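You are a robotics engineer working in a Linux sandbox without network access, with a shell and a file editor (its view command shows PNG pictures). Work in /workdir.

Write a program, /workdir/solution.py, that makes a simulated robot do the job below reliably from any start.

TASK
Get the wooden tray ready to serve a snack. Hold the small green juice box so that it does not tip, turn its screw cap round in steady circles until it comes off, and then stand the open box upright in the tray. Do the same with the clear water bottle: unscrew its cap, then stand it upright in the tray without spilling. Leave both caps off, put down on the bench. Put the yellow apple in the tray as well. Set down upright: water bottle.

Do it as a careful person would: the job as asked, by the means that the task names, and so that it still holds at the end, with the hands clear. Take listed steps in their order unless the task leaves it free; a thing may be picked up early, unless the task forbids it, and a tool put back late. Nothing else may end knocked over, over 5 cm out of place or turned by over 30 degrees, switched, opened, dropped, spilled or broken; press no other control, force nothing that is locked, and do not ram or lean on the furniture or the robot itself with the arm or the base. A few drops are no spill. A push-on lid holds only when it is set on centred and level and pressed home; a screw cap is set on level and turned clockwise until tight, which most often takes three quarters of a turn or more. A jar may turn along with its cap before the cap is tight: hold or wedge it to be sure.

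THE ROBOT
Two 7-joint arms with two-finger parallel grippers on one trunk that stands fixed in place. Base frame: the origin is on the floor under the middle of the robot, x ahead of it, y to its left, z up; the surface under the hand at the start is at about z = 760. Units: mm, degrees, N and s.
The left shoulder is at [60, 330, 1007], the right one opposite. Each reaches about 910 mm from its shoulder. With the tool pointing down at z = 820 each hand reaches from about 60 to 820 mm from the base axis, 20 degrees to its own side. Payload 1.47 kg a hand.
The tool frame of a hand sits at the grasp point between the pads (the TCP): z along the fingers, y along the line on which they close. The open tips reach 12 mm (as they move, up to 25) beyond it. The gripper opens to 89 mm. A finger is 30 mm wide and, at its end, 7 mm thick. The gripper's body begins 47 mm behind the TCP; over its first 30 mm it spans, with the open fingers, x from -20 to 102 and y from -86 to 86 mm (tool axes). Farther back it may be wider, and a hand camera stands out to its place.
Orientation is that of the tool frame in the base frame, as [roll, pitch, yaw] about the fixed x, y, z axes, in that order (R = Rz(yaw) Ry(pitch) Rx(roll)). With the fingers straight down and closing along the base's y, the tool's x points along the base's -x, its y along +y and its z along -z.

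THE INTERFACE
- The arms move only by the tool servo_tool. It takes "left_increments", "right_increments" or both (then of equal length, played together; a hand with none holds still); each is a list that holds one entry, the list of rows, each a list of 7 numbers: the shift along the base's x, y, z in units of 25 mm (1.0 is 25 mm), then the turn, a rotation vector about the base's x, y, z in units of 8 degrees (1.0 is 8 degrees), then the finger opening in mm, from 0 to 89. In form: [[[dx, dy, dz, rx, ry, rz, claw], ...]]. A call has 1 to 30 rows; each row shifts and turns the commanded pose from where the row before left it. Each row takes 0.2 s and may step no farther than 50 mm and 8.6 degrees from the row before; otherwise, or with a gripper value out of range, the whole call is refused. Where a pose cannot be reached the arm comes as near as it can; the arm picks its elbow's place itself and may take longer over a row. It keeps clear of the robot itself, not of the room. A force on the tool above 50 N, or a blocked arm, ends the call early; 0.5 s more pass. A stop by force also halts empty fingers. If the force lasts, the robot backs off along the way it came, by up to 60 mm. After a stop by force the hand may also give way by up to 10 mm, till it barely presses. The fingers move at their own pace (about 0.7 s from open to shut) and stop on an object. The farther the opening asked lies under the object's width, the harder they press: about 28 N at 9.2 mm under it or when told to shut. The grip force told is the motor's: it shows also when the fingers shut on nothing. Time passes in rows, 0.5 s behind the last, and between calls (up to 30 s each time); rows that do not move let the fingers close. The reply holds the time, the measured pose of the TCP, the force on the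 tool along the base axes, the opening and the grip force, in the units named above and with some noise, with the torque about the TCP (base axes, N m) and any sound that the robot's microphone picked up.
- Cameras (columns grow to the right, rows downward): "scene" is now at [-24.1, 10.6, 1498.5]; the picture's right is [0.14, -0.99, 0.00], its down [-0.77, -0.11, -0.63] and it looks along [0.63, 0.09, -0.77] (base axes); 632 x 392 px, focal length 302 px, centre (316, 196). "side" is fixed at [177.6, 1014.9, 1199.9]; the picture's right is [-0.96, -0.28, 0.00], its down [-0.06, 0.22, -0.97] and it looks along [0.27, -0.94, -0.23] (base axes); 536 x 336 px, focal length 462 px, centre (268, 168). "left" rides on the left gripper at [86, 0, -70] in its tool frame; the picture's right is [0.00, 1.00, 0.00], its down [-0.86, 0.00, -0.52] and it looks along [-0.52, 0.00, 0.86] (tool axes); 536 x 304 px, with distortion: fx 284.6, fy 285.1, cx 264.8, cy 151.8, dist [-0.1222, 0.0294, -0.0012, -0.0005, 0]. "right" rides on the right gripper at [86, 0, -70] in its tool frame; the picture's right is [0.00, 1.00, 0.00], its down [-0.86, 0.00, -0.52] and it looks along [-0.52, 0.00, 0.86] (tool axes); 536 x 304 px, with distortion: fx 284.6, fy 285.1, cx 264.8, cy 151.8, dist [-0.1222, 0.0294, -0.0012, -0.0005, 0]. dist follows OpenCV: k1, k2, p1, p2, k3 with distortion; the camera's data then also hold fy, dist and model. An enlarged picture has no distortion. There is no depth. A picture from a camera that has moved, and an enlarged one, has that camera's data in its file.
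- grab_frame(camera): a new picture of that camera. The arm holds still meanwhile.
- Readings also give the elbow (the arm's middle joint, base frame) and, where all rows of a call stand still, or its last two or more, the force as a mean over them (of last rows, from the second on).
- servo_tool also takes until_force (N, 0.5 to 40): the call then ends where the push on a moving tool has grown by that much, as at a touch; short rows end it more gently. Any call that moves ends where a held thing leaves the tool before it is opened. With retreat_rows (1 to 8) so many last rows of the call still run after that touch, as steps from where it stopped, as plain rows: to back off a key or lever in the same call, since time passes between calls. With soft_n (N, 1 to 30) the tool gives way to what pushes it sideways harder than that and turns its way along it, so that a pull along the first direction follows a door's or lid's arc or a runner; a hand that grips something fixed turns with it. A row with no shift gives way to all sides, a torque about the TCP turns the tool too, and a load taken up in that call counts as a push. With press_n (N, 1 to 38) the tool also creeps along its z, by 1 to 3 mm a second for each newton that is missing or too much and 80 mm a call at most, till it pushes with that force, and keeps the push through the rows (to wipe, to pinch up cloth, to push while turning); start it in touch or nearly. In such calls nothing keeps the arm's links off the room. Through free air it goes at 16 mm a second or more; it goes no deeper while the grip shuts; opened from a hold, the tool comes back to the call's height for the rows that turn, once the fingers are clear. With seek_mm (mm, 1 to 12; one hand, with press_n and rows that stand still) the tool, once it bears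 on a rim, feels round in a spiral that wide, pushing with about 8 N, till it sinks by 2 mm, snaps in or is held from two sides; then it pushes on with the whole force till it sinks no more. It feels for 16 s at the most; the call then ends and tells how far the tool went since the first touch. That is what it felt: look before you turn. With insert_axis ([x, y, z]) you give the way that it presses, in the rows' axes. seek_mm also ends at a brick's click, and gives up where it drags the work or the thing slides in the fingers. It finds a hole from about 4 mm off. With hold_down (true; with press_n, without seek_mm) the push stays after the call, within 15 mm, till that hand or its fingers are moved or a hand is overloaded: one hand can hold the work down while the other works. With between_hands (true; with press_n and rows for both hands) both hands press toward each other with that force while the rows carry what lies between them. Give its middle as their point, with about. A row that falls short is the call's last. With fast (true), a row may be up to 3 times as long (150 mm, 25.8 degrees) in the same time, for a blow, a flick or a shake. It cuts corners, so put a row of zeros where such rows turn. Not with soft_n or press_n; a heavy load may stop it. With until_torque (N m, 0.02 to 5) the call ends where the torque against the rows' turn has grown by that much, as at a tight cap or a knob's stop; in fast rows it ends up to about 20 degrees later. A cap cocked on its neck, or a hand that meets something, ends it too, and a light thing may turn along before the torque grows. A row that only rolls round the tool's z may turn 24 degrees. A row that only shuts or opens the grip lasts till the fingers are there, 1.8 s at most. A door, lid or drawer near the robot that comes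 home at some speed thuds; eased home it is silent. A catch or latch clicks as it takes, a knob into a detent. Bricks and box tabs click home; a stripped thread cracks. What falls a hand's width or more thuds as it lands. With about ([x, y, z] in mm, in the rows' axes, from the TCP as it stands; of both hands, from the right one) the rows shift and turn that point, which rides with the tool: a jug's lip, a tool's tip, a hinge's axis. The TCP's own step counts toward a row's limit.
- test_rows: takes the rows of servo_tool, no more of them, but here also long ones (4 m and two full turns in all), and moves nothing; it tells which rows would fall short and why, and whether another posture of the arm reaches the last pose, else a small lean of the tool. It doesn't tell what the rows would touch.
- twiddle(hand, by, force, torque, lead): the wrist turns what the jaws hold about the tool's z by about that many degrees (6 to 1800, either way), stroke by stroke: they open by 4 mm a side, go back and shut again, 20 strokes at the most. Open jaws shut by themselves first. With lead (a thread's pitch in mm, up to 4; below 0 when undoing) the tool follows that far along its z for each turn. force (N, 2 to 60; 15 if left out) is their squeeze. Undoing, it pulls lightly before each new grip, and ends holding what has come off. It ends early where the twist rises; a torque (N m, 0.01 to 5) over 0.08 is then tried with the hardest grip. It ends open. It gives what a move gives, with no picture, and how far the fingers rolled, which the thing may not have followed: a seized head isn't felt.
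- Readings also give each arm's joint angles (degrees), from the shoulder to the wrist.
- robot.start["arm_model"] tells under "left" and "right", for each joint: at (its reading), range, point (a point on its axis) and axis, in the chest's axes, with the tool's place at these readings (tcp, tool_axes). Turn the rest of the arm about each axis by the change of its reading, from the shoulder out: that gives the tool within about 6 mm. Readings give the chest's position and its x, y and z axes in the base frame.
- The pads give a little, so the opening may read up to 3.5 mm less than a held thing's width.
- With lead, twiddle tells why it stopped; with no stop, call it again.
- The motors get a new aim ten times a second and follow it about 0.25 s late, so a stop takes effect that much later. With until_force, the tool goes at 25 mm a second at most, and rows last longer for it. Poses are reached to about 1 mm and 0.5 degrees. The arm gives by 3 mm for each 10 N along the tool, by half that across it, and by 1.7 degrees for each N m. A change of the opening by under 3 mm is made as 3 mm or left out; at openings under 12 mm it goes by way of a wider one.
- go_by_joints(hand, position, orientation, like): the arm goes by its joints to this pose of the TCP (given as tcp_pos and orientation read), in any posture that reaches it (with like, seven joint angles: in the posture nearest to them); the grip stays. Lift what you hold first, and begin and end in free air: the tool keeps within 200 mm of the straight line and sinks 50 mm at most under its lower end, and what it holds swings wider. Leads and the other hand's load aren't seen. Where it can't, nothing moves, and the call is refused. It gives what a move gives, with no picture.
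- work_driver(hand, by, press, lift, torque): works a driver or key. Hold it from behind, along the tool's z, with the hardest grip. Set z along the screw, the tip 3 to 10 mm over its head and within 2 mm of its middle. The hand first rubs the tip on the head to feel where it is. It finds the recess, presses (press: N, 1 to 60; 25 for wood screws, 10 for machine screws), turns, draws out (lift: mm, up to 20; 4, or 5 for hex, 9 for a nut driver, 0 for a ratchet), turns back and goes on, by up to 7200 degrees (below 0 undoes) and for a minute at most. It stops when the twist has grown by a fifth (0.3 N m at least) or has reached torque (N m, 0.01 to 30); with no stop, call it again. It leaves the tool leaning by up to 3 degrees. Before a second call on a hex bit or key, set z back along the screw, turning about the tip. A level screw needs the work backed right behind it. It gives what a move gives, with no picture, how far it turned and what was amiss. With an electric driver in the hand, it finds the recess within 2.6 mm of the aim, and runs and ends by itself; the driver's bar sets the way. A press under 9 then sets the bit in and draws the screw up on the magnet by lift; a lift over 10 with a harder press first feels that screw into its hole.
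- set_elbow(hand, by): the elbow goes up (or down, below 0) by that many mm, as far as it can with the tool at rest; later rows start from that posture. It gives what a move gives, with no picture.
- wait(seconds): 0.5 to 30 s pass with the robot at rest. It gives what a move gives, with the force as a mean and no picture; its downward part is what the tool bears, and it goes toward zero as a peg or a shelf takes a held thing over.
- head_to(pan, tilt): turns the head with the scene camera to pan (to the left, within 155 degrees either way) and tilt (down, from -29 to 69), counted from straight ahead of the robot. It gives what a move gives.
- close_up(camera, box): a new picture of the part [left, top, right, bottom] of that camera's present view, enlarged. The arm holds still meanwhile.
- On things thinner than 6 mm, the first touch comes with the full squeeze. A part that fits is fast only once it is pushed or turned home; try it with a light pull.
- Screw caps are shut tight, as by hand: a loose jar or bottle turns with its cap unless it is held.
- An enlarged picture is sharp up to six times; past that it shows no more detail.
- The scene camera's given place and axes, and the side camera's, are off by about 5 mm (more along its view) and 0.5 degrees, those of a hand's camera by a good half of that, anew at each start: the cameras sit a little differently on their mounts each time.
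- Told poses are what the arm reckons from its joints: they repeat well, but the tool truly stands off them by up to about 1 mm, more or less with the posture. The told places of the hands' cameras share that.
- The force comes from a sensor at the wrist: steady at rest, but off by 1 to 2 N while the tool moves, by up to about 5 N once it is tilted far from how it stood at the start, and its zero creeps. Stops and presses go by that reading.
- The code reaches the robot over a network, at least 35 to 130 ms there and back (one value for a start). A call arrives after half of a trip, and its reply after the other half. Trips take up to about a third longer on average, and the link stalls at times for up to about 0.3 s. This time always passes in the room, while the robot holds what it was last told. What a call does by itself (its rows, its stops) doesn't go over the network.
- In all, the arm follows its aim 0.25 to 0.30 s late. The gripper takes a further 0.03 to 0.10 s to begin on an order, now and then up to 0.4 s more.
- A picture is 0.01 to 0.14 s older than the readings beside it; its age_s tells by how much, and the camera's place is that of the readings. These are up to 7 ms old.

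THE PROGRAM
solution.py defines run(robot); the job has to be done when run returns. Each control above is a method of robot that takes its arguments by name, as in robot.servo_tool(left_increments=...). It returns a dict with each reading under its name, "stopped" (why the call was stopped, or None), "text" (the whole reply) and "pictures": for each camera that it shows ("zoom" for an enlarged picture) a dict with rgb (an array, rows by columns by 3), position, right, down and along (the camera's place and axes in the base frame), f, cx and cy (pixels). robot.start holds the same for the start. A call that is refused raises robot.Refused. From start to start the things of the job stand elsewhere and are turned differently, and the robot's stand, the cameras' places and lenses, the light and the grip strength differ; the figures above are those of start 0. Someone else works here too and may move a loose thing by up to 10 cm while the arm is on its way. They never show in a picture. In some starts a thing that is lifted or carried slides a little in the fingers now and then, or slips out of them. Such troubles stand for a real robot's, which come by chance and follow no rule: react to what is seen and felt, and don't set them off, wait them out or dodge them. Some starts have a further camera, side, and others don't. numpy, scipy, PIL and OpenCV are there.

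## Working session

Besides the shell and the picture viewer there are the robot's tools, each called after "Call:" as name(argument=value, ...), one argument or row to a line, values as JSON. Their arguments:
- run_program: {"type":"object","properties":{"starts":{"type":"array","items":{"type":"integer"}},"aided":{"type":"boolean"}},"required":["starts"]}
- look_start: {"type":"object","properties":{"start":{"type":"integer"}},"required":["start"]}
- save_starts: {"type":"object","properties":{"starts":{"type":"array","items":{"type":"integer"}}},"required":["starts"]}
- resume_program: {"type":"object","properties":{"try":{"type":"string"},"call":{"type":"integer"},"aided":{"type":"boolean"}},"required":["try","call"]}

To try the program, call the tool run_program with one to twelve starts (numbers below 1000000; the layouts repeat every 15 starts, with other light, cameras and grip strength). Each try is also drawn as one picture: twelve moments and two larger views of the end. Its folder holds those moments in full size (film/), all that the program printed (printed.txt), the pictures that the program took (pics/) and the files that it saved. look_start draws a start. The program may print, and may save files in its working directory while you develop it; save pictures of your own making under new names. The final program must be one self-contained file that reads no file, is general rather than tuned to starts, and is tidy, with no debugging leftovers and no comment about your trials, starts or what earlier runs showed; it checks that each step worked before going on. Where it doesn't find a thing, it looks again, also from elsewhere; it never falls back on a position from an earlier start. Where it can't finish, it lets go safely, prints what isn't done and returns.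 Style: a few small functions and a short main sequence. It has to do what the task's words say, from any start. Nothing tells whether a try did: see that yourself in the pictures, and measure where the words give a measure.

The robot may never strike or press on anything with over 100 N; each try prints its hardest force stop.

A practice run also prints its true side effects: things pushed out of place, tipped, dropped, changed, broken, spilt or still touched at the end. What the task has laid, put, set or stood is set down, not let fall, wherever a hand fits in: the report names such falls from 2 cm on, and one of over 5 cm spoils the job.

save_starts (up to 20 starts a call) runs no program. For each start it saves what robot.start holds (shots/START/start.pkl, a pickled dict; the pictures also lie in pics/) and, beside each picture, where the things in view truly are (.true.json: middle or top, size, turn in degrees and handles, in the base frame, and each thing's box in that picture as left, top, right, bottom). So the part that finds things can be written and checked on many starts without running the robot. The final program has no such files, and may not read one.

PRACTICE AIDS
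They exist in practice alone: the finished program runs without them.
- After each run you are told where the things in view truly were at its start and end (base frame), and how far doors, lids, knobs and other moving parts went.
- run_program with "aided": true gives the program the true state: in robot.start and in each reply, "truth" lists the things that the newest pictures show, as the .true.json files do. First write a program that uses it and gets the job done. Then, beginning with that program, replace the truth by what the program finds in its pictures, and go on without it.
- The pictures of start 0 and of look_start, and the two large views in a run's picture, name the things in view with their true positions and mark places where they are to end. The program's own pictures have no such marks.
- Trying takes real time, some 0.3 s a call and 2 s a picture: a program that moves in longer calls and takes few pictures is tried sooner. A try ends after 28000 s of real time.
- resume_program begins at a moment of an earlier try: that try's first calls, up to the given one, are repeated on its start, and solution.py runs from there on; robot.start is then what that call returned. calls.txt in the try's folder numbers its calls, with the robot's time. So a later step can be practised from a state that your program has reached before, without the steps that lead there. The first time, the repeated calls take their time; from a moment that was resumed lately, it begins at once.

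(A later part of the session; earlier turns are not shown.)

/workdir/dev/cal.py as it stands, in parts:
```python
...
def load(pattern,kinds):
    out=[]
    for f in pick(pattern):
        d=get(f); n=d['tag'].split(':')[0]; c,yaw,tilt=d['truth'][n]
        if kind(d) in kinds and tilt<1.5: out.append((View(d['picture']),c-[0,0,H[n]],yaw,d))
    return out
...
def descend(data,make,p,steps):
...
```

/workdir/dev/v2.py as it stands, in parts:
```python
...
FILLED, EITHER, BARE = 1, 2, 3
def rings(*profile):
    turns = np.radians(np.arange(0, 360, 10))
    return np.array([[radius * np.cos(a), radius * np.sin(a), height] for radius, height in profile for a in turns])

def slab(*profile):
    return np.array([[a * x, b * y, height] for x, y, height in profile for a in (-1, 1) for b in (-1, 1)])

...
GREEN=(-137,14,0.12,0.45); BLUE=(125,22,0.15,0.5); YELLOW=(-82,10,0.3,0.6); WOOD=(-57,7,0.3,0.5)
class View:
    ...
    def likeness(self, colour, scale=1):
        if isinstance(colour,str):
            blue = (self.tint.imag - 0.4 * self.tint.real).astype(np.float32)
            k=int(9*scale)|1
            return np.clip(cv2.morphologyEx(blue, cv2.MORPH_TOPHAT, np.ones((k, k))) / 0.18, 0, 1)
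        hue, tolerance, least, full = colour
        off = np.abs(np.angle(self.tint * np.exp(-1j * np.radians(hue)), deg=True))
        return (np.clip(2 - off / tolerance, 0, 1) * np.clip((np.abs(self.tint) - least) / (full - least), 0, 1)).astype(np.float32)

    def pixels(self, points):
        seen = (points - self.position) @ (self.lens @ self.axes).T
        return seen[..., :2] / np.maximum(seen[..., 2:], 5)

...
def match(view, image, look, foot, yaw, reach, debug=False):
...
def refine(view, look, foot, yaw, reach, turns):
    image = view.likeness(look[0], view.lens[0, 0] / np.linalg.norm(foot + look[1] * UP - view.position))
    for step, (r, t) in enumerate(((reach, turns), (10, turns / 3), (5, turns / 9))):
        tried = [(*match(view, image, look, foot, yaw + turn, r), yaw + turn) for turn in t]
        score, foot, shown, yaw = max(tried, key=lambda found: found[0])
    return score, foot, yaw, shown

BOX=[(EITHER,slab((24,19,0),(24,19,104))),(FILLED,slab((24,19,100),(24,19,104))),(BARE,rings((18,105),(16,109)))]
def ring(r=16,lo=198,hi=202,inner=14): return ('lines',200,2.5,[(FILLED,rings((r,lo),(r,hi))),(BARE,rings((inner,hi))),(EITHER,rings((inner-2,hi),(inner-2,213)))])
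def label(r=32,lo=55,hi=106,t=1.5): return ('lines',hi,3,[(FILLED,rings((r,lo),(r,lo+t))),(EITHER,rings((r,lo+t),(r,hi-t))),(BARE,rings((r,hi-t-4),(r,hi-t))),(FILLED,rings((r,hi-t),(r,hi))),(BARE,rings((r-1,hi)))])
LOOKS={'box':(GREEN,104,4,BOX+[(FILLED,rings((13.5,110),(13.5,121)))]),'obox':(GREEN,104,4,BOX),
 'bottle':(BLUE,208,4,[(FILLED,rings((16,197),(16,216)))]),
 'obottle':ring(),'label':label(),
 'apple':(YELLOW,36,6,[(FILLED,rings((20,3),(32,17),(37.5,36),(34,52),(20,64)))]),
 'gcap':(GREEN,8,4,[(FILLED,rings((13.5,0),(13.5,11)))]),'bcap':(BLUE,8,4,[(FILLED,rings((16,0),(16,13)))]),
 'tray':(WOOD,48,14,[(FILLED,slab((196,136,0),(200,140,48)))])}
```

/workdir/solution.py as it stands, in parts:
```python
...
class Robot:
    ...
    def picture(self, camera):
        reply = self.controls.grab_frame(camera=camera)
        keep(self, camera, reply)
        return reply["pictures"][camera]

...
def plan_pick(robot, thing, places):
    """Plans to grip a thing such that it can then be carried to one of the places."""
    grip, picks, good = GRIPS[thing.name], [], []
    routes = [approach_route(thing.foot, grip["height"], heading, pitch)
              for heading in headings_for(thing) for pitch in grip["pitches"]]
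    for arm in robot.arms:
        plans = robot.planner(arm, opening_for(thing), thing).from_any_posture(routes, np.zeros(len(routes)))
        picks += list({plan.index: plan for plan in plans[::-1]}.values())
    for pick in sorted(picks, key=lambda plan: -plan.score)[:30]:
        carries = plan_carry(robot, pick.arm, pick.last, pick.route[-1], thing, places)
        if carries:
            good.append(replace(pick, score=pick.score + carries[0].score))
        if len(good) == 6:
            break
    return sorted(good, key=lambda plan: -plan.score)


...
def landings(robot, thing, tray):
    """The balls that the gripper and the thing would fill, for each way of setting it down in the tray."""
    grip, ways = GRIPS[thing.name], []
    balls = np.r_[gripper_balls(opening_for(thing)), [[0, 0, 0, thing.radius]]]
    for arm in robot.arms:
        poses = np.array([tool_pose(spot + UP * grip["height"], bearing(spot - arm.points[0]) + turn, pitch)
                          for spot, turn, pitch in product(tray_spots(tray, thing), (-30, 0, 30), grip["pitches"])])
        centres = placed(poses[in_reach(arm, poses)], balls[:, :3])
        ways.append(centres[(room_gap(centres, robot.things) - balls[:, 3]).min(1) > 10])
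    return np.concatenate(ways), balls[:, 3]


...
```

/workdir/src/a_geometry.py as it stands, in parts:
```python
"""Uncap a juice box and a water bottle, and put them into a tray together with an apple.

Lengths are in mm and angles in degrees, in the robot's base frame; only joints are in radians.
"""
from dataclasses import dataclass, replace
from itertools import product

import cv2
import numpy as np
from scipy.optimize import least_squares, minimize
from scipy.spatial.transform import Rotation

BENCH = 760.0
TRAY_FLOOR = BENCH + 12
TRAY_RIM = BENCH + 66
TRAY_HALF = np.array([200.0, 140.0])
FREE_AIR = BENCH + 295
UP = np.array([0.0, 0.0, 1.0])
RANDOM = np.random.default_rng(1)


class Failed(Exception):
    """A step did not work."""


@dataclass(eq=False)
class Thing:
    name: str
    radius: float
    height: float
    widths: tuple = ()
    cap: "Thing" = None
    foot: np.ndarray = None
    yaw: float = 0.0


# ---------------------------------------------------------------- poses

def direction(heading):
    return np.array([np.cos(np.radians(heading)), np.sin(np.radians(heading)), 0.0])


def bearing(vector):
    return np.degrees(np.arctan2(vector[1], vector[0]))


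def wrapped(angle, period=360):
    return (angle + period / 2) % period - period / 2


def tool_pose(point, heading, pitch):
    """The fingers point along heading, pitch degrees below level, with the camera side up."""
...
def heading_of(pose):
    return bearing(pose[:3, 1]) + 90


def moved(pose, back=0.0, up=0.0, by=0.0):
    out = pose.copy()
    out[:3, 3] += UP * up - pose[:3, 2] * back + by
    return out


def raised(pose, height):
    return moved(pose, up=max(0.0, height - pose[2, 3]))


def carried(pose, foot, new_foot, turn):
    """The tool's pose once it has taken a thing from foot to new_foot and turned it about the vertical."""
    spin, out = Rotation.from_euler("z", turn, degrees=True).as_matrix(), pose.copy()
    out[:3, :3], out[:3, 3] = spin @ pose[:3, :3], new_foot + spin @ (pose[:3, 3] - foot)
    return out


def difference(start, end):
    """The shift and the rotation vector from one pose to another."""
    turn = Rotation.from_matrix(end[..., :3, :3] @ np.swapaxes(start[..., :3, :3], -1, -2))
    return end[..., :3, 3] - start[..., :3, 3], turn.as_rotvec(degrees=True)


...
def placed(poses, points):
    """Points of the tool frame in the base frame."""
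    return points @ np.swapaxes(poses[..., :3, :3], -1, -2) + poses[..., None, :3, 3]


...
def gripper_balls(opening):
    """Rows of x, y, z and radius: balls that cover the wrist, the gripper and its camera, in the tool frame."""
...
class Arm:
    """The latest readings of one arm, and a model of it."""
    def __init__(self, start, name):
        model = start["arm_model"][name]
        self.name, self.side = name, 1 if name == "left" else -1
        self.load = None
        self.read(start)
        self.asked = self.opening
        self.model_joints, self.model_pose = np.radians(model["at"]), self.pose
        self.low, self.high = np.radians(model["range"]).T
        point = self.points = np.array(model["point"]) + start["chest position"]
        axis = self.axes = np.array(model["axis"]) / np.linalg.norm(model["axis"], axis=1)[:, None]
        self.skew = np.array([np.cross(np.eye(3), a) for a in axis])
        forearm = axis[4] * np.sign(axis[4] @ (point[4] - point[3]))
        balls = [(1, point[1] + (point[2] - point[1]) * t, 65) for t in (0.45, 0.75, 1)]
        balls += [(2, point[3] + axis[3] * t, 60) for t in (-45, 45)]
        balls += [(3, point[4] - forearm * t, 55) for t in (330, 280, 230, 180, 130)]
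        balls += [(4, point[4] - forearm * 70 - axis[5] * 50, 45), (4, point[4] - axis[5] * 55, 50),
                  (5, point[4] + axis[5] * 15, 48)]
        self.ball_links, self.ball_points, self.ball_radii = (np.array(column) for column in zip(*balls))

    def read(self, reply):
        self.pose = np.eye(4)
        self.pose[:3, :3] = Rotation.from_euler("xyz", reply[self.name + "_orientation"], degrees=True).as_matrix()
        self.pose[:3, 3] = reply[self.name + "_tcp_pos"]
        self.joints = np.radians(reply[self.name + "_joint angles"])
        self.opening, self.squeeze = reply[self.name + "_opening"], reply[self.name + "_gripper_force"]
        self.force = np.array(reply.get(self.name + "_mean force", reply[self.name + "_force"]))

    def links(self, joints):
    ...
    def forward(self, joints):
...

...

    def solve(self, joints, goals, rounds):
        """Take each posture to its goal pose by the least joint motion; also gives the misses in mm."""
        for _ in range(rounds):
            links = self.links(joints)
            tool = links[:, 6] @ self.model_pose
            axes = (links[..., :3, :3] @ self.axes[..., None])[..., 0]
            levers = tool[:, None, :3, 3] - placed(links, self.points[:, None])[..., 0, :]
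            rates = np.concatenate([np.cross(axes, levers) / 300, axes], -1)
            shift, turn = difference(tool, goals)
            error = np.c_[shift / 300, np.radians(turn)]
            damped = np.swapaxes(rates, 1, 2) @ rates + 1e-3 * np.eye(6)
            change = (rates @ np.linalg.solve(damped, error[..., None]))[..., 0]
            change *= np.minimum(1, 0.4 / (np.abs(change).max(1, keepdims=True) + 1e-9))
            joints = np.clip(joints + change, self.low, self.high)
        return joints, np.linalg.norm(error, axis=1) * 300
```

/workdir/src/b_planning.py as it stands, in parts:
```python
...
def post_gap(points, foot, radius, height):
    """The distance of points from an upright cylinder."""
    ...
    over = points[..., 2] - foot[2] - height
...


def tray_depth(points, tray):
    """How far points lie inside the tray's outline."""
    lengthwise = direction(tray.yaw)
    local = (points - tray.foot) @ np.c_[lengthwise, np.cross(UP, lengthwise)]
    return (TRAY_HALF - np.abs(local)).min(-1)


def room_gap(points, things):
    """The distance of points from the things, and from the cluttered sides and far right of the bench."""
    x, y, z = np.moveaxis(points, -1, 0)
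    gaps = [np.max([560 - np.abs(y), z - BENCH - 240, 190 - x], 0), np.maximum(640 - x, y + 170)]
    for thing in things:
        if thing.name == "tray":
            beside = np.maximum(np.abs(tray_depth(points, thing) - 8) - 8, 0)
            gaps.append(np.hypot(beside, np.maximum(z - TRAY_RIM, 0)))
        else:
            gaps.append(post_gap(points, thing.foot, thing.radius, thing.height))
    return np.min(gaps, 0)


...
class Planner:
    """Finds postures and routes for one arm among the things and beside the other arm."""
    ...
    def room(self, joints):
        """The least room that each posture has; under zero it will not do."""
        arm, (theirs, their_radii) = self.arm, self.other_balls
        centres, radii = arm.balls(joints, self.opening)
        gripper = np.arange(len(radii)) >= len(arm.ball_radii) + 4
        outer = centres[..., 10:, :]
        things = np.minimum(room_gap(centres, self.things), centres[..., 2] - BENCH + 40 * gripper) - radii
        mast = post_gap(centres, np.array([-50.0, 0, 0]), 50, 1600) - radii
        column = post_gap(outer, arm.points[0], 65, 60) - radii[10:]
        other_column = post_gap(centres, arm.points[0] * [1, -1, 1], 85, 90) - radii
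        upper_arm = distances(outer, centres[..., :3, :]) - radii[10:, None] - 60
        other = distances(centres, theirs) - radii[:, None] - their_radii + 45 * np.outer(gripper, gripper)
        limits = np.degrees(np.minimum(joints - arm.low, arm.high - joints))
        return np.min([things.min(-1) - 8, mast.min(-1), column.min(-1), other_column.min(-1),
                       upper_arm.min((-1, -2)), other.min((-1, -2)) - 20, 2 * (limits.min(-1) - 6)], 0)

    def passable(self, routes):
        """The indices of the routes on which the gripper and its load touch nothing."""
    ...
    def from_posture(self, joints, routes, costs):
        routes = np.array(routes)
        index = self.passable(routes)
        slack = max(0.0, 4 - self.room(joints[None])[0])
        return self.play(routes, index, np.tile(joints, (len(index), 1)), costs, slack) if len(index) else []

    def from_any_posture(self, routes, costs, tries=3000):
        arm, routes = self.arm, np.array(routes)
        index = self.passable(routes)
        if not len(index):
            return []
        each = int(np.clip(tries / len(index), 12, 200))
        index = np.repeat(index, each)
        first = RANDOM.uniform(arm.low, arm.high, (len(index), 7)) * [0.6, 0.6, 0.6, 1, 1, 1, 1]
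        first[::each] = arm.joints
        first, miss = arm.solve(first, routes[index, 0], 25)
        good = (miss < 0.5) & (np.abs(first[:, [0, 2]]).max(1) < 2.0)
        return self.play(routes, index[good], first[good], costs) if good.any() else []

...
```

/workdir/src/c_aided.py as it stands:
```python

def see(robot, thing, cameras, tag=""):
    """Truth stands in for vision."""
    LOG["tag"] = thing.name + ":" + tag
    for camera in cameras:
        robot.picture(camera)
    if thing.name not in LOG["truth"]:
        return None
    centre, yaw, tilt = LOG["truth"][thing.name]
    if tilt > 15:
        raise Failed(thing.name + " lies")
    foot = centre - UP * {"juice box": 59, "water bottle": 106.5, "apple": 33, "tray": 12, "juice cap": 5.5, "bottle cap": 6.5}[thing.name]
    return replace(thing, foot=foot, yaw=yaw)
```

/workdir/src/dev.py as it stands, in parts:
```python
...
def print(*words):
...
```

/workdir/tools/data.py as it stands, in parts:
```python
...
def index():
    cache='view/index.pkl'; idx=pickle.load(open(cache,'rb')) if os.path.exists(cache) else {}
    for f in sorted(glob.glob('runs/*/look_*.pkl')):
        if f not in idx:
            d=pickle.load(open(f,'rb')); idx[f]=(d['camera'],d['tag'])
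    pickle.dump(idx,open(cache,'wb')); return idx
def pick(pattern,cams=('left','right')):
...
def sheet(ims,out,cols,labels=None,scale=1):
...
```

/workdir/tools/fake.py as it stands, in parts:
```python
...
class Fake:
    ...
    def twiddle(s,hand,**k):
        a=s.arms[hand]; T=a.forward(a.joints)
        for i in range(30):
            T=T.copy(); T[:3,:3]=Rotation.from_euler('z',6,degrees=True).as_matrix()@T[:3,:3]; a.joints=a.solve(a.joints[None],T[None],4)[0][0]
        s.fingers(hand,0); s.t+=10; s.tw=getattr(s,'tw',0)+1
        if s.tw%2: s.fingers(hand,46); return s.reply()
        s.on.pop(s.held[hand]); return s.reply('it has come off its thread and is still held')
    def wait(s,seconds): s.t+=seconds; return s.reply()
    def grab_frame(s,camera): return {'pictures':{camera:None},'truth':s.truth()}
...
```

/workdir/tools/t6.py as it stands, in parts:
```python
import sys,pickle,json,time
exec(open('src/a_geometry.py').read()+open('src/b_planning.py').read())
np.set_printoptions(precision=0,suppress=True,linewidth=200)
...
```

```bash
cd /workdir; export OMP_NUM_THREADS=1 OPENBLAS_NUM_THREADS=1; cat > /tmp/a.py <<'E'
import sys; sys.path[:0]=['tools','dev']
from cal import *
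def box(a,b,top,r,rz,capped,cr=13.5):
    parts=[(EITHER,slab((a,b,0),(a,b,top))),(FILLED,slab((a,b,top-4),(a,b,top))),(BARE,rings((r,top+1),(r-1,rz)))]
    return (GREEN,top,4,parts+[(FILLED,rings((cr,110),(cr,121)))]*capped)
if sys.argv[1]=='box':
    data=load('juice box:(above|near|gripped|released)',['box'])[::4]
    p=descend(data,lambda **p:box(capped=True,**p),dict(a=24,b=19,top=104,r=18,rz=109,cr=13.5),{'a':.5,'b':.5,'top':2,'r':.5,'rz':1,'cr':.5})
else:
    data=load('juice box:(above|near|gripped|released)',['obox'])
    p=descend(data,lambda **p:box(capped=False,**p),dict(a=24,b=19,top=104,r=18,rz=109),{'a':.5,'b':.5,'top':2,'r':.5,'rz':1})
    data=load('apple:(above|near|gripped|released)',['apple'])[::2]
    def apple(r0,r1,r2,r3,r4,z): return (YELLOW,36,6,[(FILLED,rings((r0,3),(r1,17),(r2,z),(r3,52),(r4,64)))])
    descend(data,apple,dict(r0=20,r1=32,r2=37.5,r3=34,r4=20,z=36),{'r2':.5,'r3':1,'r1':1,'r4':2,'z':2})
E
python3 /tmp/a.py box > /tmp/o1 & python3 /tmp/a.py o; wait; cat /tmp/o1
```

```text
{'a': 24, 'b': 19, 'top': 104, 'r': 18, 'rz': 109} [0.65 0.45 2.08 2.92]
{'a': 23.5, 'b': 17.0, 'top': 102, 'r': 17.0, 'rz': 108} [0.83 0.65 1.87 2.95]
{'a': 23.5, 'b': 17.0, 'top': 104, 'r': 17.0, 'rz': 108} [0.83 0.66 1.54 2.68]
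{'a': 23.5, 'b': 17.0, 'top': 104, 'r': 17.0, 'rz': 108} [0.83 0.66 1.54 2.68]
{'r0': 20, 'r1': 32, 'r2': 37.5, 'r3': 34, 'r4': 20, 'z': 36} [ 0.82  0.63 -1.76  1.96]
{'r0': 20, 'r1': 32, 'r2': 36.0, 'r3': 35, 'r4': 20, 'z': 36} [ 0.87  0.68 -1.92  2.13]
{'r0': 20, 'r1': 32, 'r2': 36.0, 'r3': 35, 'r4': 20, 'z': 36} [ 0.87  0.68 -1.92  2.13]
{'r0': 20, 'r1': 32, 'r2': 36.0, 'r3': 35, 'r4': 20, 'z': 36} [ 0.87  0.68 -1.92  2.13]Traceback (most recent call last):
  File "/tmp/a.py", line 7, in <module>
    data=load('juice box:(above|near|gripped|released)',['box'])[::4]
         ~~~~^^^^^^^^^^^^^^^^^^^^^^^^^^^^^^^^^^^^^^^^^^^^^^^^^^^
  File "/workdir/dev/cal.py", line 6, in load
    for f in pick(pattern):
             ~~~~^^^^^^^^^
  File "/workdir/tools/data.py", line 9, in pick
    return [f for f,(c,t) in index().items() if re.fullmatch(pattern,t) and c in cams]
                             ~~~~~^^
  File "/workdir/tools/data.py", line 3, in index
    cache='view/index.pkl'; idx=pickle.load(open(cache,'rb')) if os.path.exists(cache) else {}
                                ~~~~~~~~~~~^^^^^^^^^^^^^^^^^^
_pickle.UnpicklingError: pickle data was truncated
```

```bash
cd /workdir; export OMP_NUM_THREADS=1 OPENBLAS_NUM_THREADS=1; python3 - <<'E'
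s=open('tools/data.py').read()
s=s.replace("    pickle.dump(idx,open(cache,'wb')); return idx","    tmp=cache+str(os.getpid()); pickle.dump(idx,open(tmp,'wb')); os.replace(tmp,cache); return idx")
open('tools/data.py','w').write(s)
E
python3 /tmp/a.py box; python3 - <<'E'
import json,glob
for s in range(15):
    T=json.load(open(f'shots/{s}/pics/000_scene.true.json'))['things']
    print(s,[(t['name'],t['size']) for t in T if t['name'] in('apple','juice box','water bottle','tray')])
E
```

```text
{'a': 24, 'b': 19, 'top': 104, 'r': 18, 'rz': 109, 'cr': 13.5} [0.67 0.53 1.13 2.44]
{'a': 23.5, 'b': 17.0, 'top': 106, 'r': 16.0, 'rz': 109, 'cr': 13.0} [0.83 0.73 0.34 2.43]
{'a': 23.5, 'b': 16.5, 'top': 106, 'r': 16.0, 'rz': 109, 'cr': 13.0} [0.84 0.74 0.34 2.42]
{'a': 23.5, 'b': 16.5, 'top': 106, 'r': 16.0, 'rz': 109, 'cr': 13.0} [0.84 0.74 0.34 2.42]
0 [('juice box', [48.0, 38.0, 118.0]), ('tray', [368.0, 248.0]), ('water bottle', [64.0, 64.0, 213.0]), ('apple', [75.0, 75.0, 66.0])]
1 [('juice box', [48.0, 38.0, 118.0]), ('tray', [368.0, 248.0]), ('water bottle', [64.0, 64.0, 213.0]), ('apple', [75.0, 75.0, 66.0])]
2 [('juice box', [48.0, 38.0, 118.0]), ('tray', [368.0, 248.0]), ('water bottle', [64.0, 64.0, 213.0]), ('apple', [75.0, 75.0, 66.0])]
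3 [('juice box', [48.0, 38.0, 118.0]), ('tray', [368.0, 248.0]), ('water bottle', [64.0, 64.0, 213.0]), ('apple', [75.0, 75.0, 66.0])]
4 [('juice box', [48.0, 38.0, 118.0]), ('tray', [368.0, 248.0]), ('water bottle', [64.0, 64.0, 213.0]), ('apple', [75.0, 75.0, 66.0])]
5 [('juice box', [48.0, 38.0, 118.0]), ('tray', [368.0, 248.0]), ('water bottle', [64.0, 64.0, 213.0]), ('apple', [75.0, 75.0, 66.0])]
6 [('juice box', [48.0, 38.0, 118.0]), ('tray', [368.0, 248.0]), ('water bottle', [64.0, 64.0, 213.0]), ('apple', [75.0, 75.0, 66.0])]
7 [('juice box', [48.0, 38.0, 118.0]), ('tray', [368.0, 248.0]), ('water bottle', [64.0, 64.0, 213.0]), ('apple', [75.0, 75.0, 66.0])]
8 [('juice box', [48.0, 38.0, 118.0]), ('tray', [368.0, 248.0]), ('water bottle', [64.0, 64.0, 213.0]), ('apple', [75.0, 75.0, 66.0])]
9 [('juice box', [48.0, 38.0, 118.0]), ('tray', [368.0, 248.0]), ('water bottle', [64.0, 64.0, 213.0]), ('apple', [75.0, 75.0, 66.0])]
10 [('juice box', [48.0, 38.0, 118.0]), ('tray', [368.0, 248.0]), ('water bottle', [64.0, 64.0, 213.0]), ('apple', [75.0, 75.0, 66.0])]
11 [('juice box', [48.0, 38.0, 118.0]), ('tray', [368.0, 248.0]), ('water bottle', [64.0, 64.0, 213.0]), ('apple', [75.0, 75.0, 66.0])]
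12 [('juice box', [48.0, 38.0, 118.0]), ('tray', [368.0, 248.0]), ('water bottle', [64.0, 64.0, 213.0]), ('apple', [75.0, 75.0, 66.0])]
13 [('juice box', [48.0, 38.0, 118.0]), ('tray', [368.0, 248.0]), ('water bottle', [64.0, 64.0, 213.0]), ('apple', [75.0, 75.0, 66.0])]
14 [('juice box', [48.0, 38.0, 118.0]), ('tray', [368.0, 248.0]), ('water bottle', [64.0, 64.0, 213.0]), ('apple', [75.0, 75.0, 66.0])]
```

```bash
cd /workdir; export OMP_NUM_THREADS=1 OPENBLAS_NUM_THREADS=1; python3 - <<'E'
s=open('dev/v2.py').read()
s=s.replace("BOX=[(EITHER,slab((24,19,0),(24,19,104))),(FILLED,slab((24,19,100),(24,19,104))),(BARE,rings((18,105),(16,109)))]","BOX=[(EITHER,slab((23.5,17,0),(23.5,17,105))),(FILLED,slab((23.5,17,101),(23.5,17,105))),(BARE,rings((16.5,106),(15.5,109)))]")
s=s.replace("rings((13.5,110),(13.5,121))","rings((13,110),(13,121))").replace("(37.5,36),(34,52)","(36.5,36),(35,52)")
s=s.replace("(BARE,rings((inner,hi))),(EITHER,rings((inner-2,hi),(inner-2,213)))","(BARE,rings((inner,hi)))")
s=s.replace("return np.clip(cv2.morphologyEx(blue, cv2.MORPH_TOPHAT, np.ones((k, k))) / 0.18, 0, 1)","return np.clip(np.minimum(cv2.morphologyEx(blue, cv2.MORPH_TOPHAT, np.ones((k, k))), blue + 0.1) / 0.18, 0, 1)")
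s=s.replace("[(FILLED,slab((196,136,0),(200,140,48)))]","[(FILLED,slab((196,136,0),(200,140,48))),(EITHER,slab((170,110,30)))]")
open('dev/v2.py','w').write(s)
E
cat > /tmp/a.py <<'E'
import sys; sys.path[:0]=['tools','dev']
from e2 import *
def one(f):
    d=get(f); c,yaw,_=d['truth']['tray']; foot=c-[0,0,12]; v=View(d['picture']); look=LOOKS['tray']; im=v.likeness(look[0]); r=np.random.default_rng(hash(f)%999)
    P=d['poses'][d['camera']=='right']; own=P[2,3]<1150
    if own and np.linalg.norm((P[:3,3]-c)[:2])>200: return None
    out=[]
    for dist in (4,40,80):
        a=r.uniform(0,6.3); b=foot+dist*np.array([np.cos(a),np.sin(a),0])
        s0=match(v,im,look,b,yaw,8)[0]; s1,p,_,_=refine(v,look,b,yaw,110,np.zeros(1))
        out+=[s1-s0,np.linalg.norm(p-foot)]
    return ('own' if own else d['camera'],d['tag'].split(':')[0] if own else ''),out+[s1],lab(f)
from multiprocessing import Pool
R=collections.defaultdict(list)
with Pool(2) as P:
    for x in P.map(one,pick('.*:overplace')):
        if x: R[x[0]].append(x[1:])
for k,rs in sorted(R.items()):
    a=np.array([r[0] for r in rs]); print(k,len(a),'gain still',np.percentile(a[:,0],[50,90,100]),rs[a[:,0].argmax()][1],'err',np.percentile(a[:,1],[50,90,100]).round(),'| 40:',np.percentile(a[:,2],[10,50]),'| 80:',np.percentile(a[:,4],[10,50]),np.percentile(a[:,5],[50,90]).round(),'score',np.percentile(a[:,6],[10,50]))
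E
python3 /tmp/a.py; python3 dev/scan.py 'tray:(above|final)' 1 | tr -d "'" | grep -v "^(apple\|^(bottle"
```

```text
('left', '') 19 gain still [0.   0.03 0.04] 8/24/108 err [ 7. 15. 18.] | 40: [0.2 0.3] | 80: [0.25 0.51] [ 6. 16.] score [0.47 0.54]
('own', 'apple') 12 gain still [-0.    0.07  0.19] 7/16/093 err [ 15. 111. 113.] | 40: [0.11 0.39] | 80: [0.27 0.5 ] [18. 90.] score [0.43 0.7 ]
('own', 'juice box') 15 gain still [-0.    0.    0.04] 5/4/057 err [ 11.  81. 121.] | 40: [0.06 0.45] | 80: [0.15 0.48] [ 7. 86.] score [0.5  0.66]
('own', 'water bottle') 13 gain still [-0.01  0.06  0.09] 8/28/063 err [47. 84. 88.] | 40: [-0.04  0.  ] | 80: [-0.01  0.  ] [ 73. 155.] score [0.   0.07]
('right', '') 36 gain still [0.01 0.05 0.07] 5/4/108 err [10. 18. 46.] | 40: [0.15 0.25] | 80: [0.35 0.54] [ 8. 16.] score [0.5  0.64]
(bcap, final) 8 t0.1 true 1 [(0.72, 8/19/089)] med 0.72 false [(0.17, 8/29/084, 606.0, 532.0), (0.15, 8/19/089, 517.0, 547.0), (0.14, 5/4/113, 516.0, 551.0)]
(box, above) 19 t0.6 true 5 [(0.68, 8/28/004), (0.73, 8/23/004), (0.74, 8/26/004)] med 0.74 false [(0.49, 5/14/004, 336.0, -182.0), (0.39, 8/29/004, 369.0, -150.0), (0.27, 7/15/004, 1020.0, 517.0)]
(box, final) 4 t0.6 true 4 [(0.76, 7/18/098), (0.8, 7/16/098), (0.81, 7/21/084)] med 0.81 false [(0.07, 7/18/098, 772.0, 426.0), (0.06, 7/22/098, 805.0, 485.0), (0.06, 7/21/084, 768.0, 423.0)]
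(gcap, final) 8 t0.1 true 5 [(0.7, 5/4/113), (0.72, 8/28/083), (0.73, 8/29/084)] med 0.73 false [(0.41, 8/27/075, 856.0, 5.0), (0.4, 8/25/112, 767.0, 291.0), (0.39, 8/23/098, 886.0, 164.0)]
(obottle, final) 8 t0.1 true 2 [(0.43, 8/23/098), (0.44, 8/27/075)] med 0.44 false [(0.66, 8/25/112, 472.0, 202.0), (0.28, 5/4/113, 617.0, 94.0), (0.26, 8/19/089, 621.0, 85.0)]
(obox, final) 8 t0.6 true 8 [(0.59, 5/4/113), (0.69, 8/29/084), (0.76, 8/23/098)] med 0.77 false [(0.37, 8/27/075, 479.0, 47.0), (0.35, 8/23/098, 418.0, -201.0), (0.26, 8/29/084, 479.0, -203.0)]
(tray, above) 19 t2.9 true 19 [(0.71, 7/15/004), (0.71, 8/27/004), (0.71, 8/28/004)] med 0.78 false [(0.57, 7/16/004, 958.0, 429.0), (0.55, 8/23/004, 966.0, 432.0), (0.54, 8/26/004, 744.0, 153.0)]
(tray, final) 12 t2.8 true 12 [(0.64, 8/27/075), (0.65, 8/29/084), (0.67, 8/28/083)] med 0.74 false [(0.62, 7/18/098, 907.0, 20.0), (0.58, 7/16/098, 958.0, 429.0), (0.56, 8/24/112, 966.0, 479.0)]
```

```bash
cd /workdir; export OMP_NUM_THREADS=1 OPENBLAS_NUM_THREADS=1; cat > /tmp/a.py <<'E'
import sys; sys.path[:0]=['tools','dev']
from e2 import *
ims=[];L=[]
for f in ('runs/008_start25/look_112.pkl','runs/008_start23/look_098.pkl','runs/008_start27/look_075.pkl'):
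    d=get(f); v=View(d['picture']); im=v.likeness('lines',0.8); rgb=np.clip(v.rgb-4,0,255).astype('u1')
    u=v.pixels(np.array([472,202,960.])); cv2.circle(rgb,tuple(u.astype(int)),25,(255,0,0),1)
    ims+=[rgb,np.dstack([im*255]*3).astype('u1')]; L+=[lab(f),'']; print({k:x[0] for k,x in d['truth'].items()})
sheet(ims,'view/s.png',2,L,1.4)
E
python3 /tmp/a.py
```

```text
{'juice box': array([755., 270., 831.]), 'tray': array([779., 118., 772.]), 'water bottle': array([801., -33., 878.]), 'apple': array([717., 143., 805.]), 'bottle cap': array([385., 239., 766.]), 'juice cap': array([ 385., -440.,  765.])}
{'juice box': array([869., 130., 831.]), 'tray': array([855.,  -9., 772.]), 'water bottle': array([887., -41., 878.]), 'apple': array([791., -83., 805.]), 'bottle cap': array([386., 440., 766.]), 'juice cap': array([ 385., -239.,  765.])}
{'juice box': array([836.,  24., 831.]), 'tray': array([807., 160., 772.]), 'water bottle': array([724.,  31., 878.]), 'apple': array([842., 177., 806.]), 'bottle cap': array([384., 360., 766.]), 'juice cap': array([455.,  41., 765.])}
```

View /workdir/view/s.png

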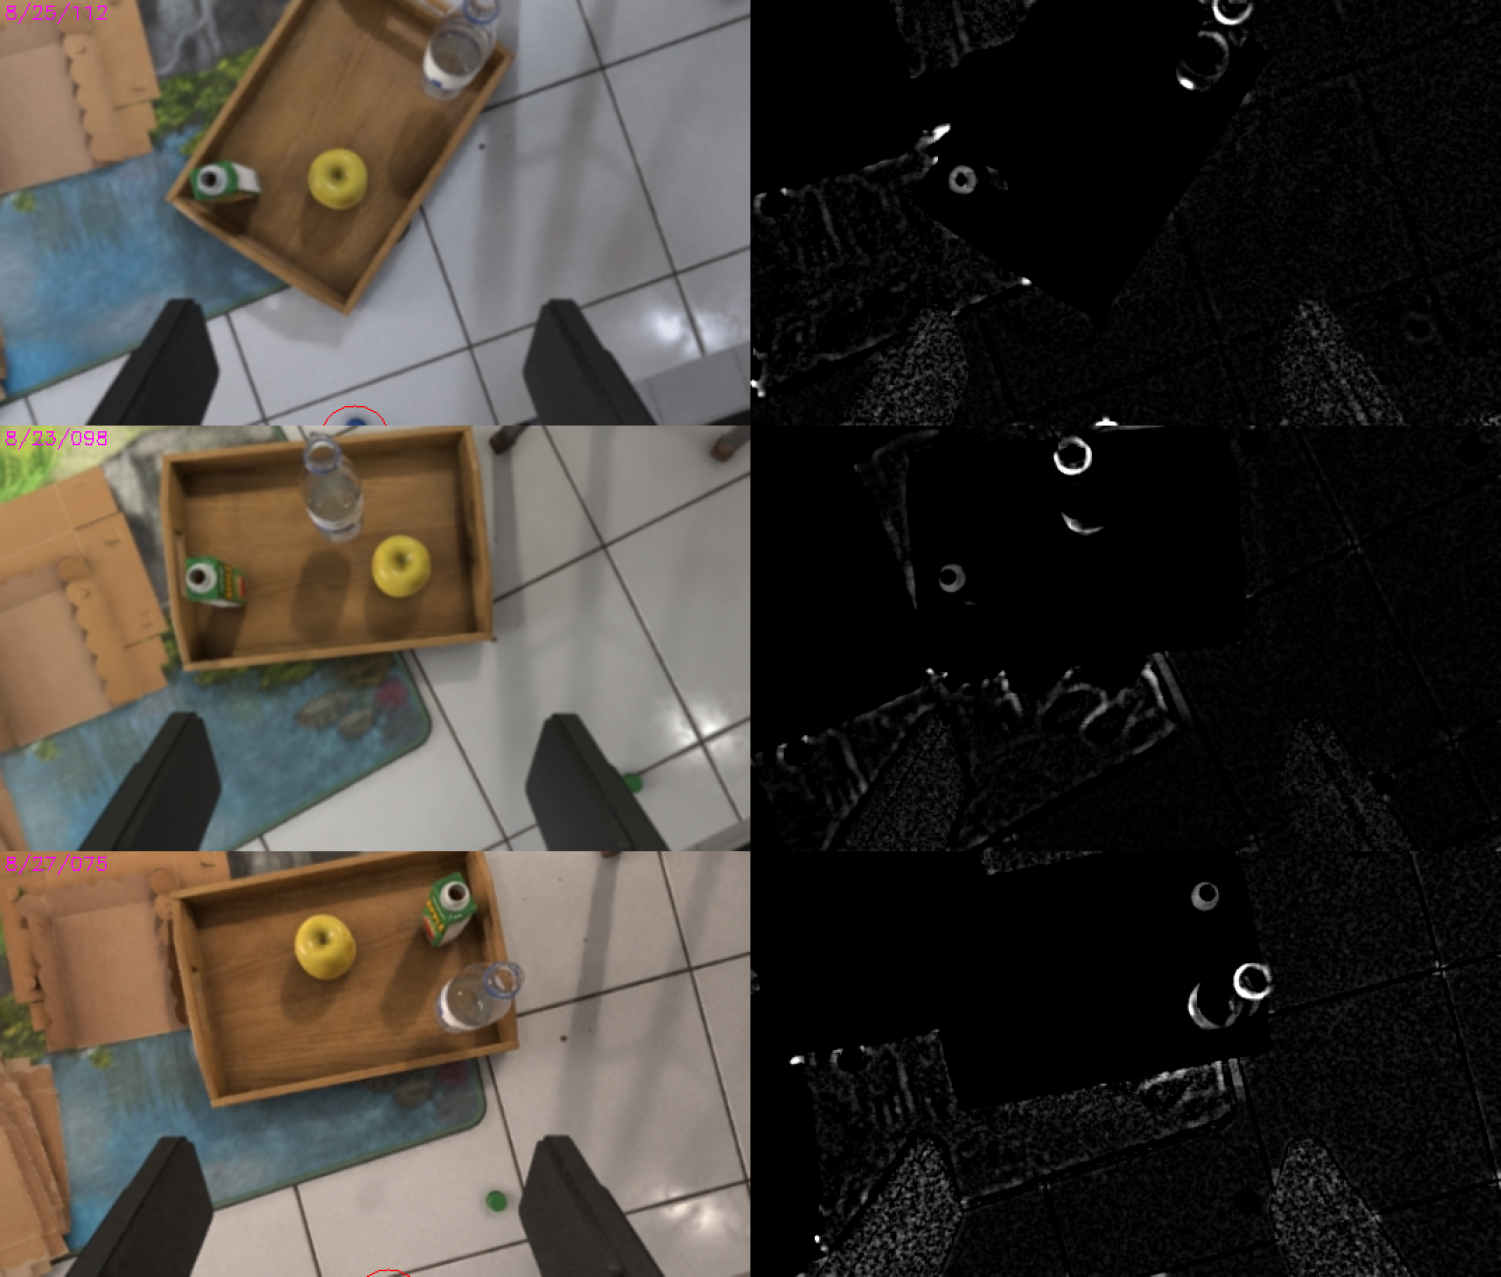

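```bash
cd /workdir; mkdir -p old; cp -r src old/src_aided; cp solution.py old/solution_aided.py; cp tools/fake.py old/fake_aided.py; python3 - <<'E'
s=open('src/a_geometry.py').read()
head='''"""Uncap a juice box and a water bottle, and put them into a tray together with an apple.

Lengths are in mm and angles in degrees, in the robot's base frame; only joints are in radians.
"""
from dataclasses import dataclass, replace
from itertools import cycle, islice, product
from typing import NamedTuple

import cv2
import numpy as np
from scipy.spatial.transform import Rotation

BENCH = 760.0
TRAY_FLOOR = BENCH + 12
TRAY_RIM = BENCH + 66
TRAY_HALF = np.array([200.0, 140.0])
FREE_AIR = BENCH + 295
UP = np.array([0.0, 0.0, 1.0])
RANDOM = np.random.default_rng(1)


class Failed(Exception):
    """A step did not work."""


# ---------------------------------------------------------------- the things

COLOURED, EITHER, BARE = 1, 2, 3


class Look(NamedTuple):
    """How a thing shows: convex parts, the lowest first, that have its colour, may have it, or are bare of it."""
    colour: str
    level: float
    halo: float
    parts: list


@dataclass(eq=False)
class Thing:
    """What is known of a thing: its shape, how to grip it and, once it has been seen, where it stands."""
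    name: str
    look: Look
    radius: float
    height: float
    widths: tuple
    squeeze: float = 7.0
    grip_height: float = 26.0
    pitches: tuple = (90,)
    hold_height: float = None
    cap: "Thing" = None
    open_look: Look = None
    foot: np.ndarray = None
    yaw: float = 0.0

    @property
    def oblong(self):
        return len(self.widths) > 1

    @property
    def opening(self):
        return min(max(self.widths) + 22, 89)


def rings(*profile):
    return np.array([direction(angle) * radius + UP * z for radius, z in profile for angle in range(0, 360, 10)])


def slab(x, y, *heights):
    return np.array(list(product((-x, x), (-y, y), heights)), float)


def make_cap(name, colour, radius, height):
    look = Look(colour, height, 4, [(COLOURED, rings((radius, 0), (radius, height)))])
    return Thing(name, look, radius, height, (2 * radius,))


def make_box():
    carton = [(EITHER, slab(23.5, 17, 0, 105)), (COLOURED, slab(23.5, 17, 101, 105)),
              (BARE, rings((16.5, 106), (15.5, 109)))]
    capped = Look("green", 105, 4, carton + [(COLOURED, rings((13, 110), (13, 121)))])
    return Thing("juice box", capped, 31, 121, (38, 48), squeeze=5.5, grip_height=88, pitches=(90, 70, 50),
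                 hold_height=58, cap=make_cap("juice cap", "green", 13.5, 11), open_look=Look("green", 105, 4, carton))


def make_bottle():
    capped = Look("blue", 208, 4, [(COLOURED, rings((16, 198), (16, 216)))])
    collar = Look("blue lines", 200, 4, [(COLOURED, rings((16, 198), (16, 202))), (BARE, rings((14, 202)))])
    return Thing("water bottle", capped, 32, 216, (64,), squeeze=10.5, grip_height=112, pitches=(8,),
                 hold_height=112, cap=make_cap("bottle cap", "blue", 16, 13), open_look=collar)


def make_apple():
    look = Look("yellow", 36, 6, [(COLOURED, rings((20, 3), (32, 17), (37, 36), (35, 52), (20, 64)))])
    return Thing("apple", look, 38, 66, (75,), squeeze=6, grip_height=35, pitches=(90, 70, 50))


def make_tray():
    look = Look("wood", 48, 14, [(COLOURED, slab(*TRAY_HALF - 1, 0, 48)), (EITHER, slab(*TRAY_HALF - 30, 30))])
    return Thing("tray", look, 244, 66, tuple(2 * TRAY_HALF))


'''
s=head+s[s.index('# ---------------------------------------------------------------- poses'):]
s=s.replace('''def carried(pose, foot, new_foot, turn):
    """The tool's pose once it has taken a thing from foot to new_foot and turned it about the vertical."""
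    spin, out = Rotation.from_euler("z", turn, degrees=True).as_matrix(), pose.copy()
    out[:3, :3], out[:3, 3] = spin @ pose[:3, :3], new_foot + spin @ (pose[:3, 3] - foot)
    return out
''','''def way_out(grip):
    """The poses by which open fingers leave a grip for free air."""
    near = moved(grip, back=65, up=40)
    return [near, raised(near, FREE_AIR)]


def spin(turn):
    c, s = np.cos(np.radians(turn)), np.sin(np.radians(turn))
    return np.array([[c, -s, 0], [s, c, 0], [0, 0, 1]])


def carried(pose, foot, new_foot, turn):
    """The tool's pose once it has taken a thing from foot to new_foot and turned it about the vertical."""
    out = pose.copy()
    out[:3, :3], out[:3, 3] = spin(turn) @ pose[:3, :3], new_foot + spin(turn) @ (pose[:3, 3] - foot)
    return out
''')
s=s.replace('''        self.load = None
''','''        self.load, self.way_back = None, []
''')
s=s.replace('''        self.force = np.array(reply.get(self.name + "_mean force", reply[self.name + "_force"]))
''','''
    def holds(self, thing):
        return self.squeeze > 2 and min(thing.widths) - thing.squeeze - 4 < self.opening < max(thing.widths) + 4
''')
s=s.replace('''    def solve(self, joints, goals, rounds):''','''    def reaches(self, poses):
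        return np.linalg.norm(placed(poses, -247 * UP[None])[:, 0] - self.points[0], axis=1) < 710

    def solve(self, joints, goals, rounds):''')
open('src/a_geometry.py','w').write(s)

s=open('src/b_planning.py').read()
s=s.replace('''    lengthwise = direction(tray.yaw)
    local = (points - tray.foot) @ np.c_[lengthwise, np.cross(UP, lengthwise)]
    return (TRAY_HALF - np.abs(local)).min(-1)''','''    return (TRAY_HALF - np.abs((points - tray.foot) @ spin(tray.yaw)[:, :2])).min(-1)''')
s=s.replace('''        if thing.name == "tray":''','''        if thing.foot is None:
            gaps.append(np.maximum(220 - x, z - BENCH - thing.height))
        elif thing.name == "tray":''')
s=s.replace('''mast = post_gap(centres, np.array([-50.0, 0, 0]), 50, 1600) - radii
''','''mast = post_gap(centres, np.array([-50.0, 0, 0]), np.where(np.arange(len(radii)) < 10, 75, 125), 1600) - radii
''')
s=s.replace('''        routes = np.array(routes)
        index = self.passable(routes)
        slack''','''        index = self.passable(routes)
        slack''')
s=s.replace('''        arm, routes = self.arm, np.array(routes)
        index = self.passable(routes)
''','''        arm, routes = self.arm, np.array(routes)
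        index = self.passable(routes) if len(routes) else []
''')
open('src/b_planning.py','w').write(s)
E
rm src/c_aided.py
cat > src/c_seeing.py <<'E'


# ---------------------------------------------------------------- seeing

# For each colour: its hue, how far the hue may stray, and the least and the full depth of tint.
COLOURS = {"green": (-137, 14, 0.12, 0.45), "blue": (125, 22, 0.15, 0.5),
           "yellow": (-82, 10, 0.3, 0.6), "wood": (-57, 7, 0.3, 0.5)}
GOOD_MATCH = 0.47


class Match(NamedTuple):
    score: float
    foot: np.ndarray
    yaw: float


def best(matches):
    return max(matches, key=lambda match: match.score, default=Match(0, None, 0))


class View:
    """A picture from a hand's camera. Its tint is red against green, plus 1j times blue against green."""

    def __init__(self, picture):
        self.position, self.focal, self.layers = np.array(picture["position"]), picture["f"], {}
        lens = np.array([[self.focal, 0, picture["cx"]], [0, picture.get("fy", self.focal), picture["cy"]], [0, 0, 1]])
        self.projection = lens @ [picture["right"], picture["down"], picture["along"]]
        rgb = cv2.undistort(picture["rgb"], lens, np.array(picture.get("dist", np.zeros(5))))
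        red, green, blue = cv2.split(cv2.GaussianBlur(rgb.astype(np.float32), (0, 0), 0.6) + 4)
        self.tint = np.log(red / green) + 1j * np.log(blue / green)
        for spread in (0.16, 0.07):
            grey = self.tint[(np.abs(self.tint) < spread) & (green > 60) & (green < 245)]
            if len(grey):
                self.tint -= np.median(grey.real) + 1j * np.median(grey.imag)
        fingers = ((green < 75) & (np.abs(self.tint) < 0.15)).astype(np.float32)
        self.clear = 1 - cv2.morphologyEx(fingers, cv2.MORPH_OPEN, np.ones((9, 9)))

    def pixels(self, points):
        seen = (points - self.position) @ self.projection.T
        return seen[..., :2] / np.maximum(seen[..., 2:], 5)

    def shows(self, look, foot, margin=15):
        pixel = self.pixels(foot + look.level * UP)
        return np.all((pixel > margin) & (pixel < np.array(self.clear.shape[::-1]) - margin))

    def likeness(self, colour, scale):
        """How well each pixel has a colour, from 0 to 1; scale is in pixels a mm."""
        if colour == "blue lines":
            blue, width = (self.tint.imag - 0.4 * self.tint.real).astype(np.float32), int(min(9 * scale, 60)) | 1
            lines = cv2.morphologyEx(blue, cv2.MORPH_TOPHAT, np.ones((width, width)))
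            return np.clip(np.minimum(lines, blue + 0.08) / 0.16, 0, 1) * self.clear
        if colour not in self.layers:
            hue, stray, least, full = COLOURS[colour]
            off = np.abs(wrapped(np.angle(self.tint, deg=True) - hue))
            depth = np.clip((np.abs(self.tint) - least) / (full - least), 0, 1)
            self.layers[colour] = (np.clip(2 - off / stray, 0, 1) * depth * self.clear).astype(np.float32)
        return self.layers[colour]

    def stencils(self, look, foot, yaw, halo):
        """Masks of where a look has its colour and of the halo around that, and their corner in the picture."""
        outlines = [self.pixels(points @ spin(yaw).T + foot).clip(-300, 850) for _, points in look.parts]
        corner = np.vstack(outlines).min(0).astype(int) - halo - 1
        canvas = np.zeros((np.vstack(outlines).max(0).astype(int) + halo + 2 - corner)[::-1], np.uint8)
        for (paint, _), outline in zip(look.parts, outlines):
            cv2.fillConvexPoly(canvas, cv2.convexHull((16 * (outline - corner)).astype(np.int32)), paint, shift=4)
        inside = (canvas == COLOURED).astype(np.float32)
        around = cv2.dilate(inside, cv2.getStructuringElement(cv2.MORPH_ELLIPSE, (2 * halo + 1, 2 * halo + 1)))
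        return inside, around * (canvas != COLOURED) * (canvas != EITHER), corner

    def match(self, look, foot, yaw, reach):
        """Slide a look over the picture by up to reach, to where it has the most colour against its halo."""
        middle = foot + look.level * UP
        scale = self.focal / np.linalg.norm(middle - self.position)
        pad = int(min(reach * scale, 150)) + 1
        *masks, corner = self.stencils(look, foot, yaw, int(look.halo * scale) + 2)
        cut, size = np.c_[np.eye(2), pad - corner], (masks[0].shape[1] + 2 * pad, masks[0].shape[0] + 2 * pad)
        tinted, clear = (cv2.warpAffine(layer, cut, size) for layer in (self.likeness(look.colour, scale), self.clear))
        inside, around = (cv2.matchTemplate(tinted, mask, cv2.TM_CCORR)
                          / np.maximum(cv2.matchTemplate(clear, mask, cv2.TM_CCORR), share * mask.sum() + 1)
                          for mask, share in zip(masks, (0.75, 0.4)))
        _, score, _, peak = cv2.minMaxLoc(inside - around)
        ray = np.linalg.solve(self.projection, [*self.pixels(middle) + peak - pad, 1])
        found = self.position + ray * (middle[2] - self.position[2]) / min(ray[2], -1e-3)
        return Match(score, np.array([found[0], found[1], foot[2]]), yaw)

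    def refine(self, thing, foot, yaw, reach):
        """The best match for a thing near a guess."""
        for window, turn in ((reach, 9), (10, 3), (5, 1)):
            turns = turn * np.array([0, -1, 1, -2, 2]) if thing.oblong else [0]
            score, foot, yaw = best(self.match(thing.look, foot, yaw + part, window) for part in turns)
        return Match(score, foot, yaw)

    def scan(self, thing):
        """The best match for a thing anywhere on the part of the bench that is in view."""
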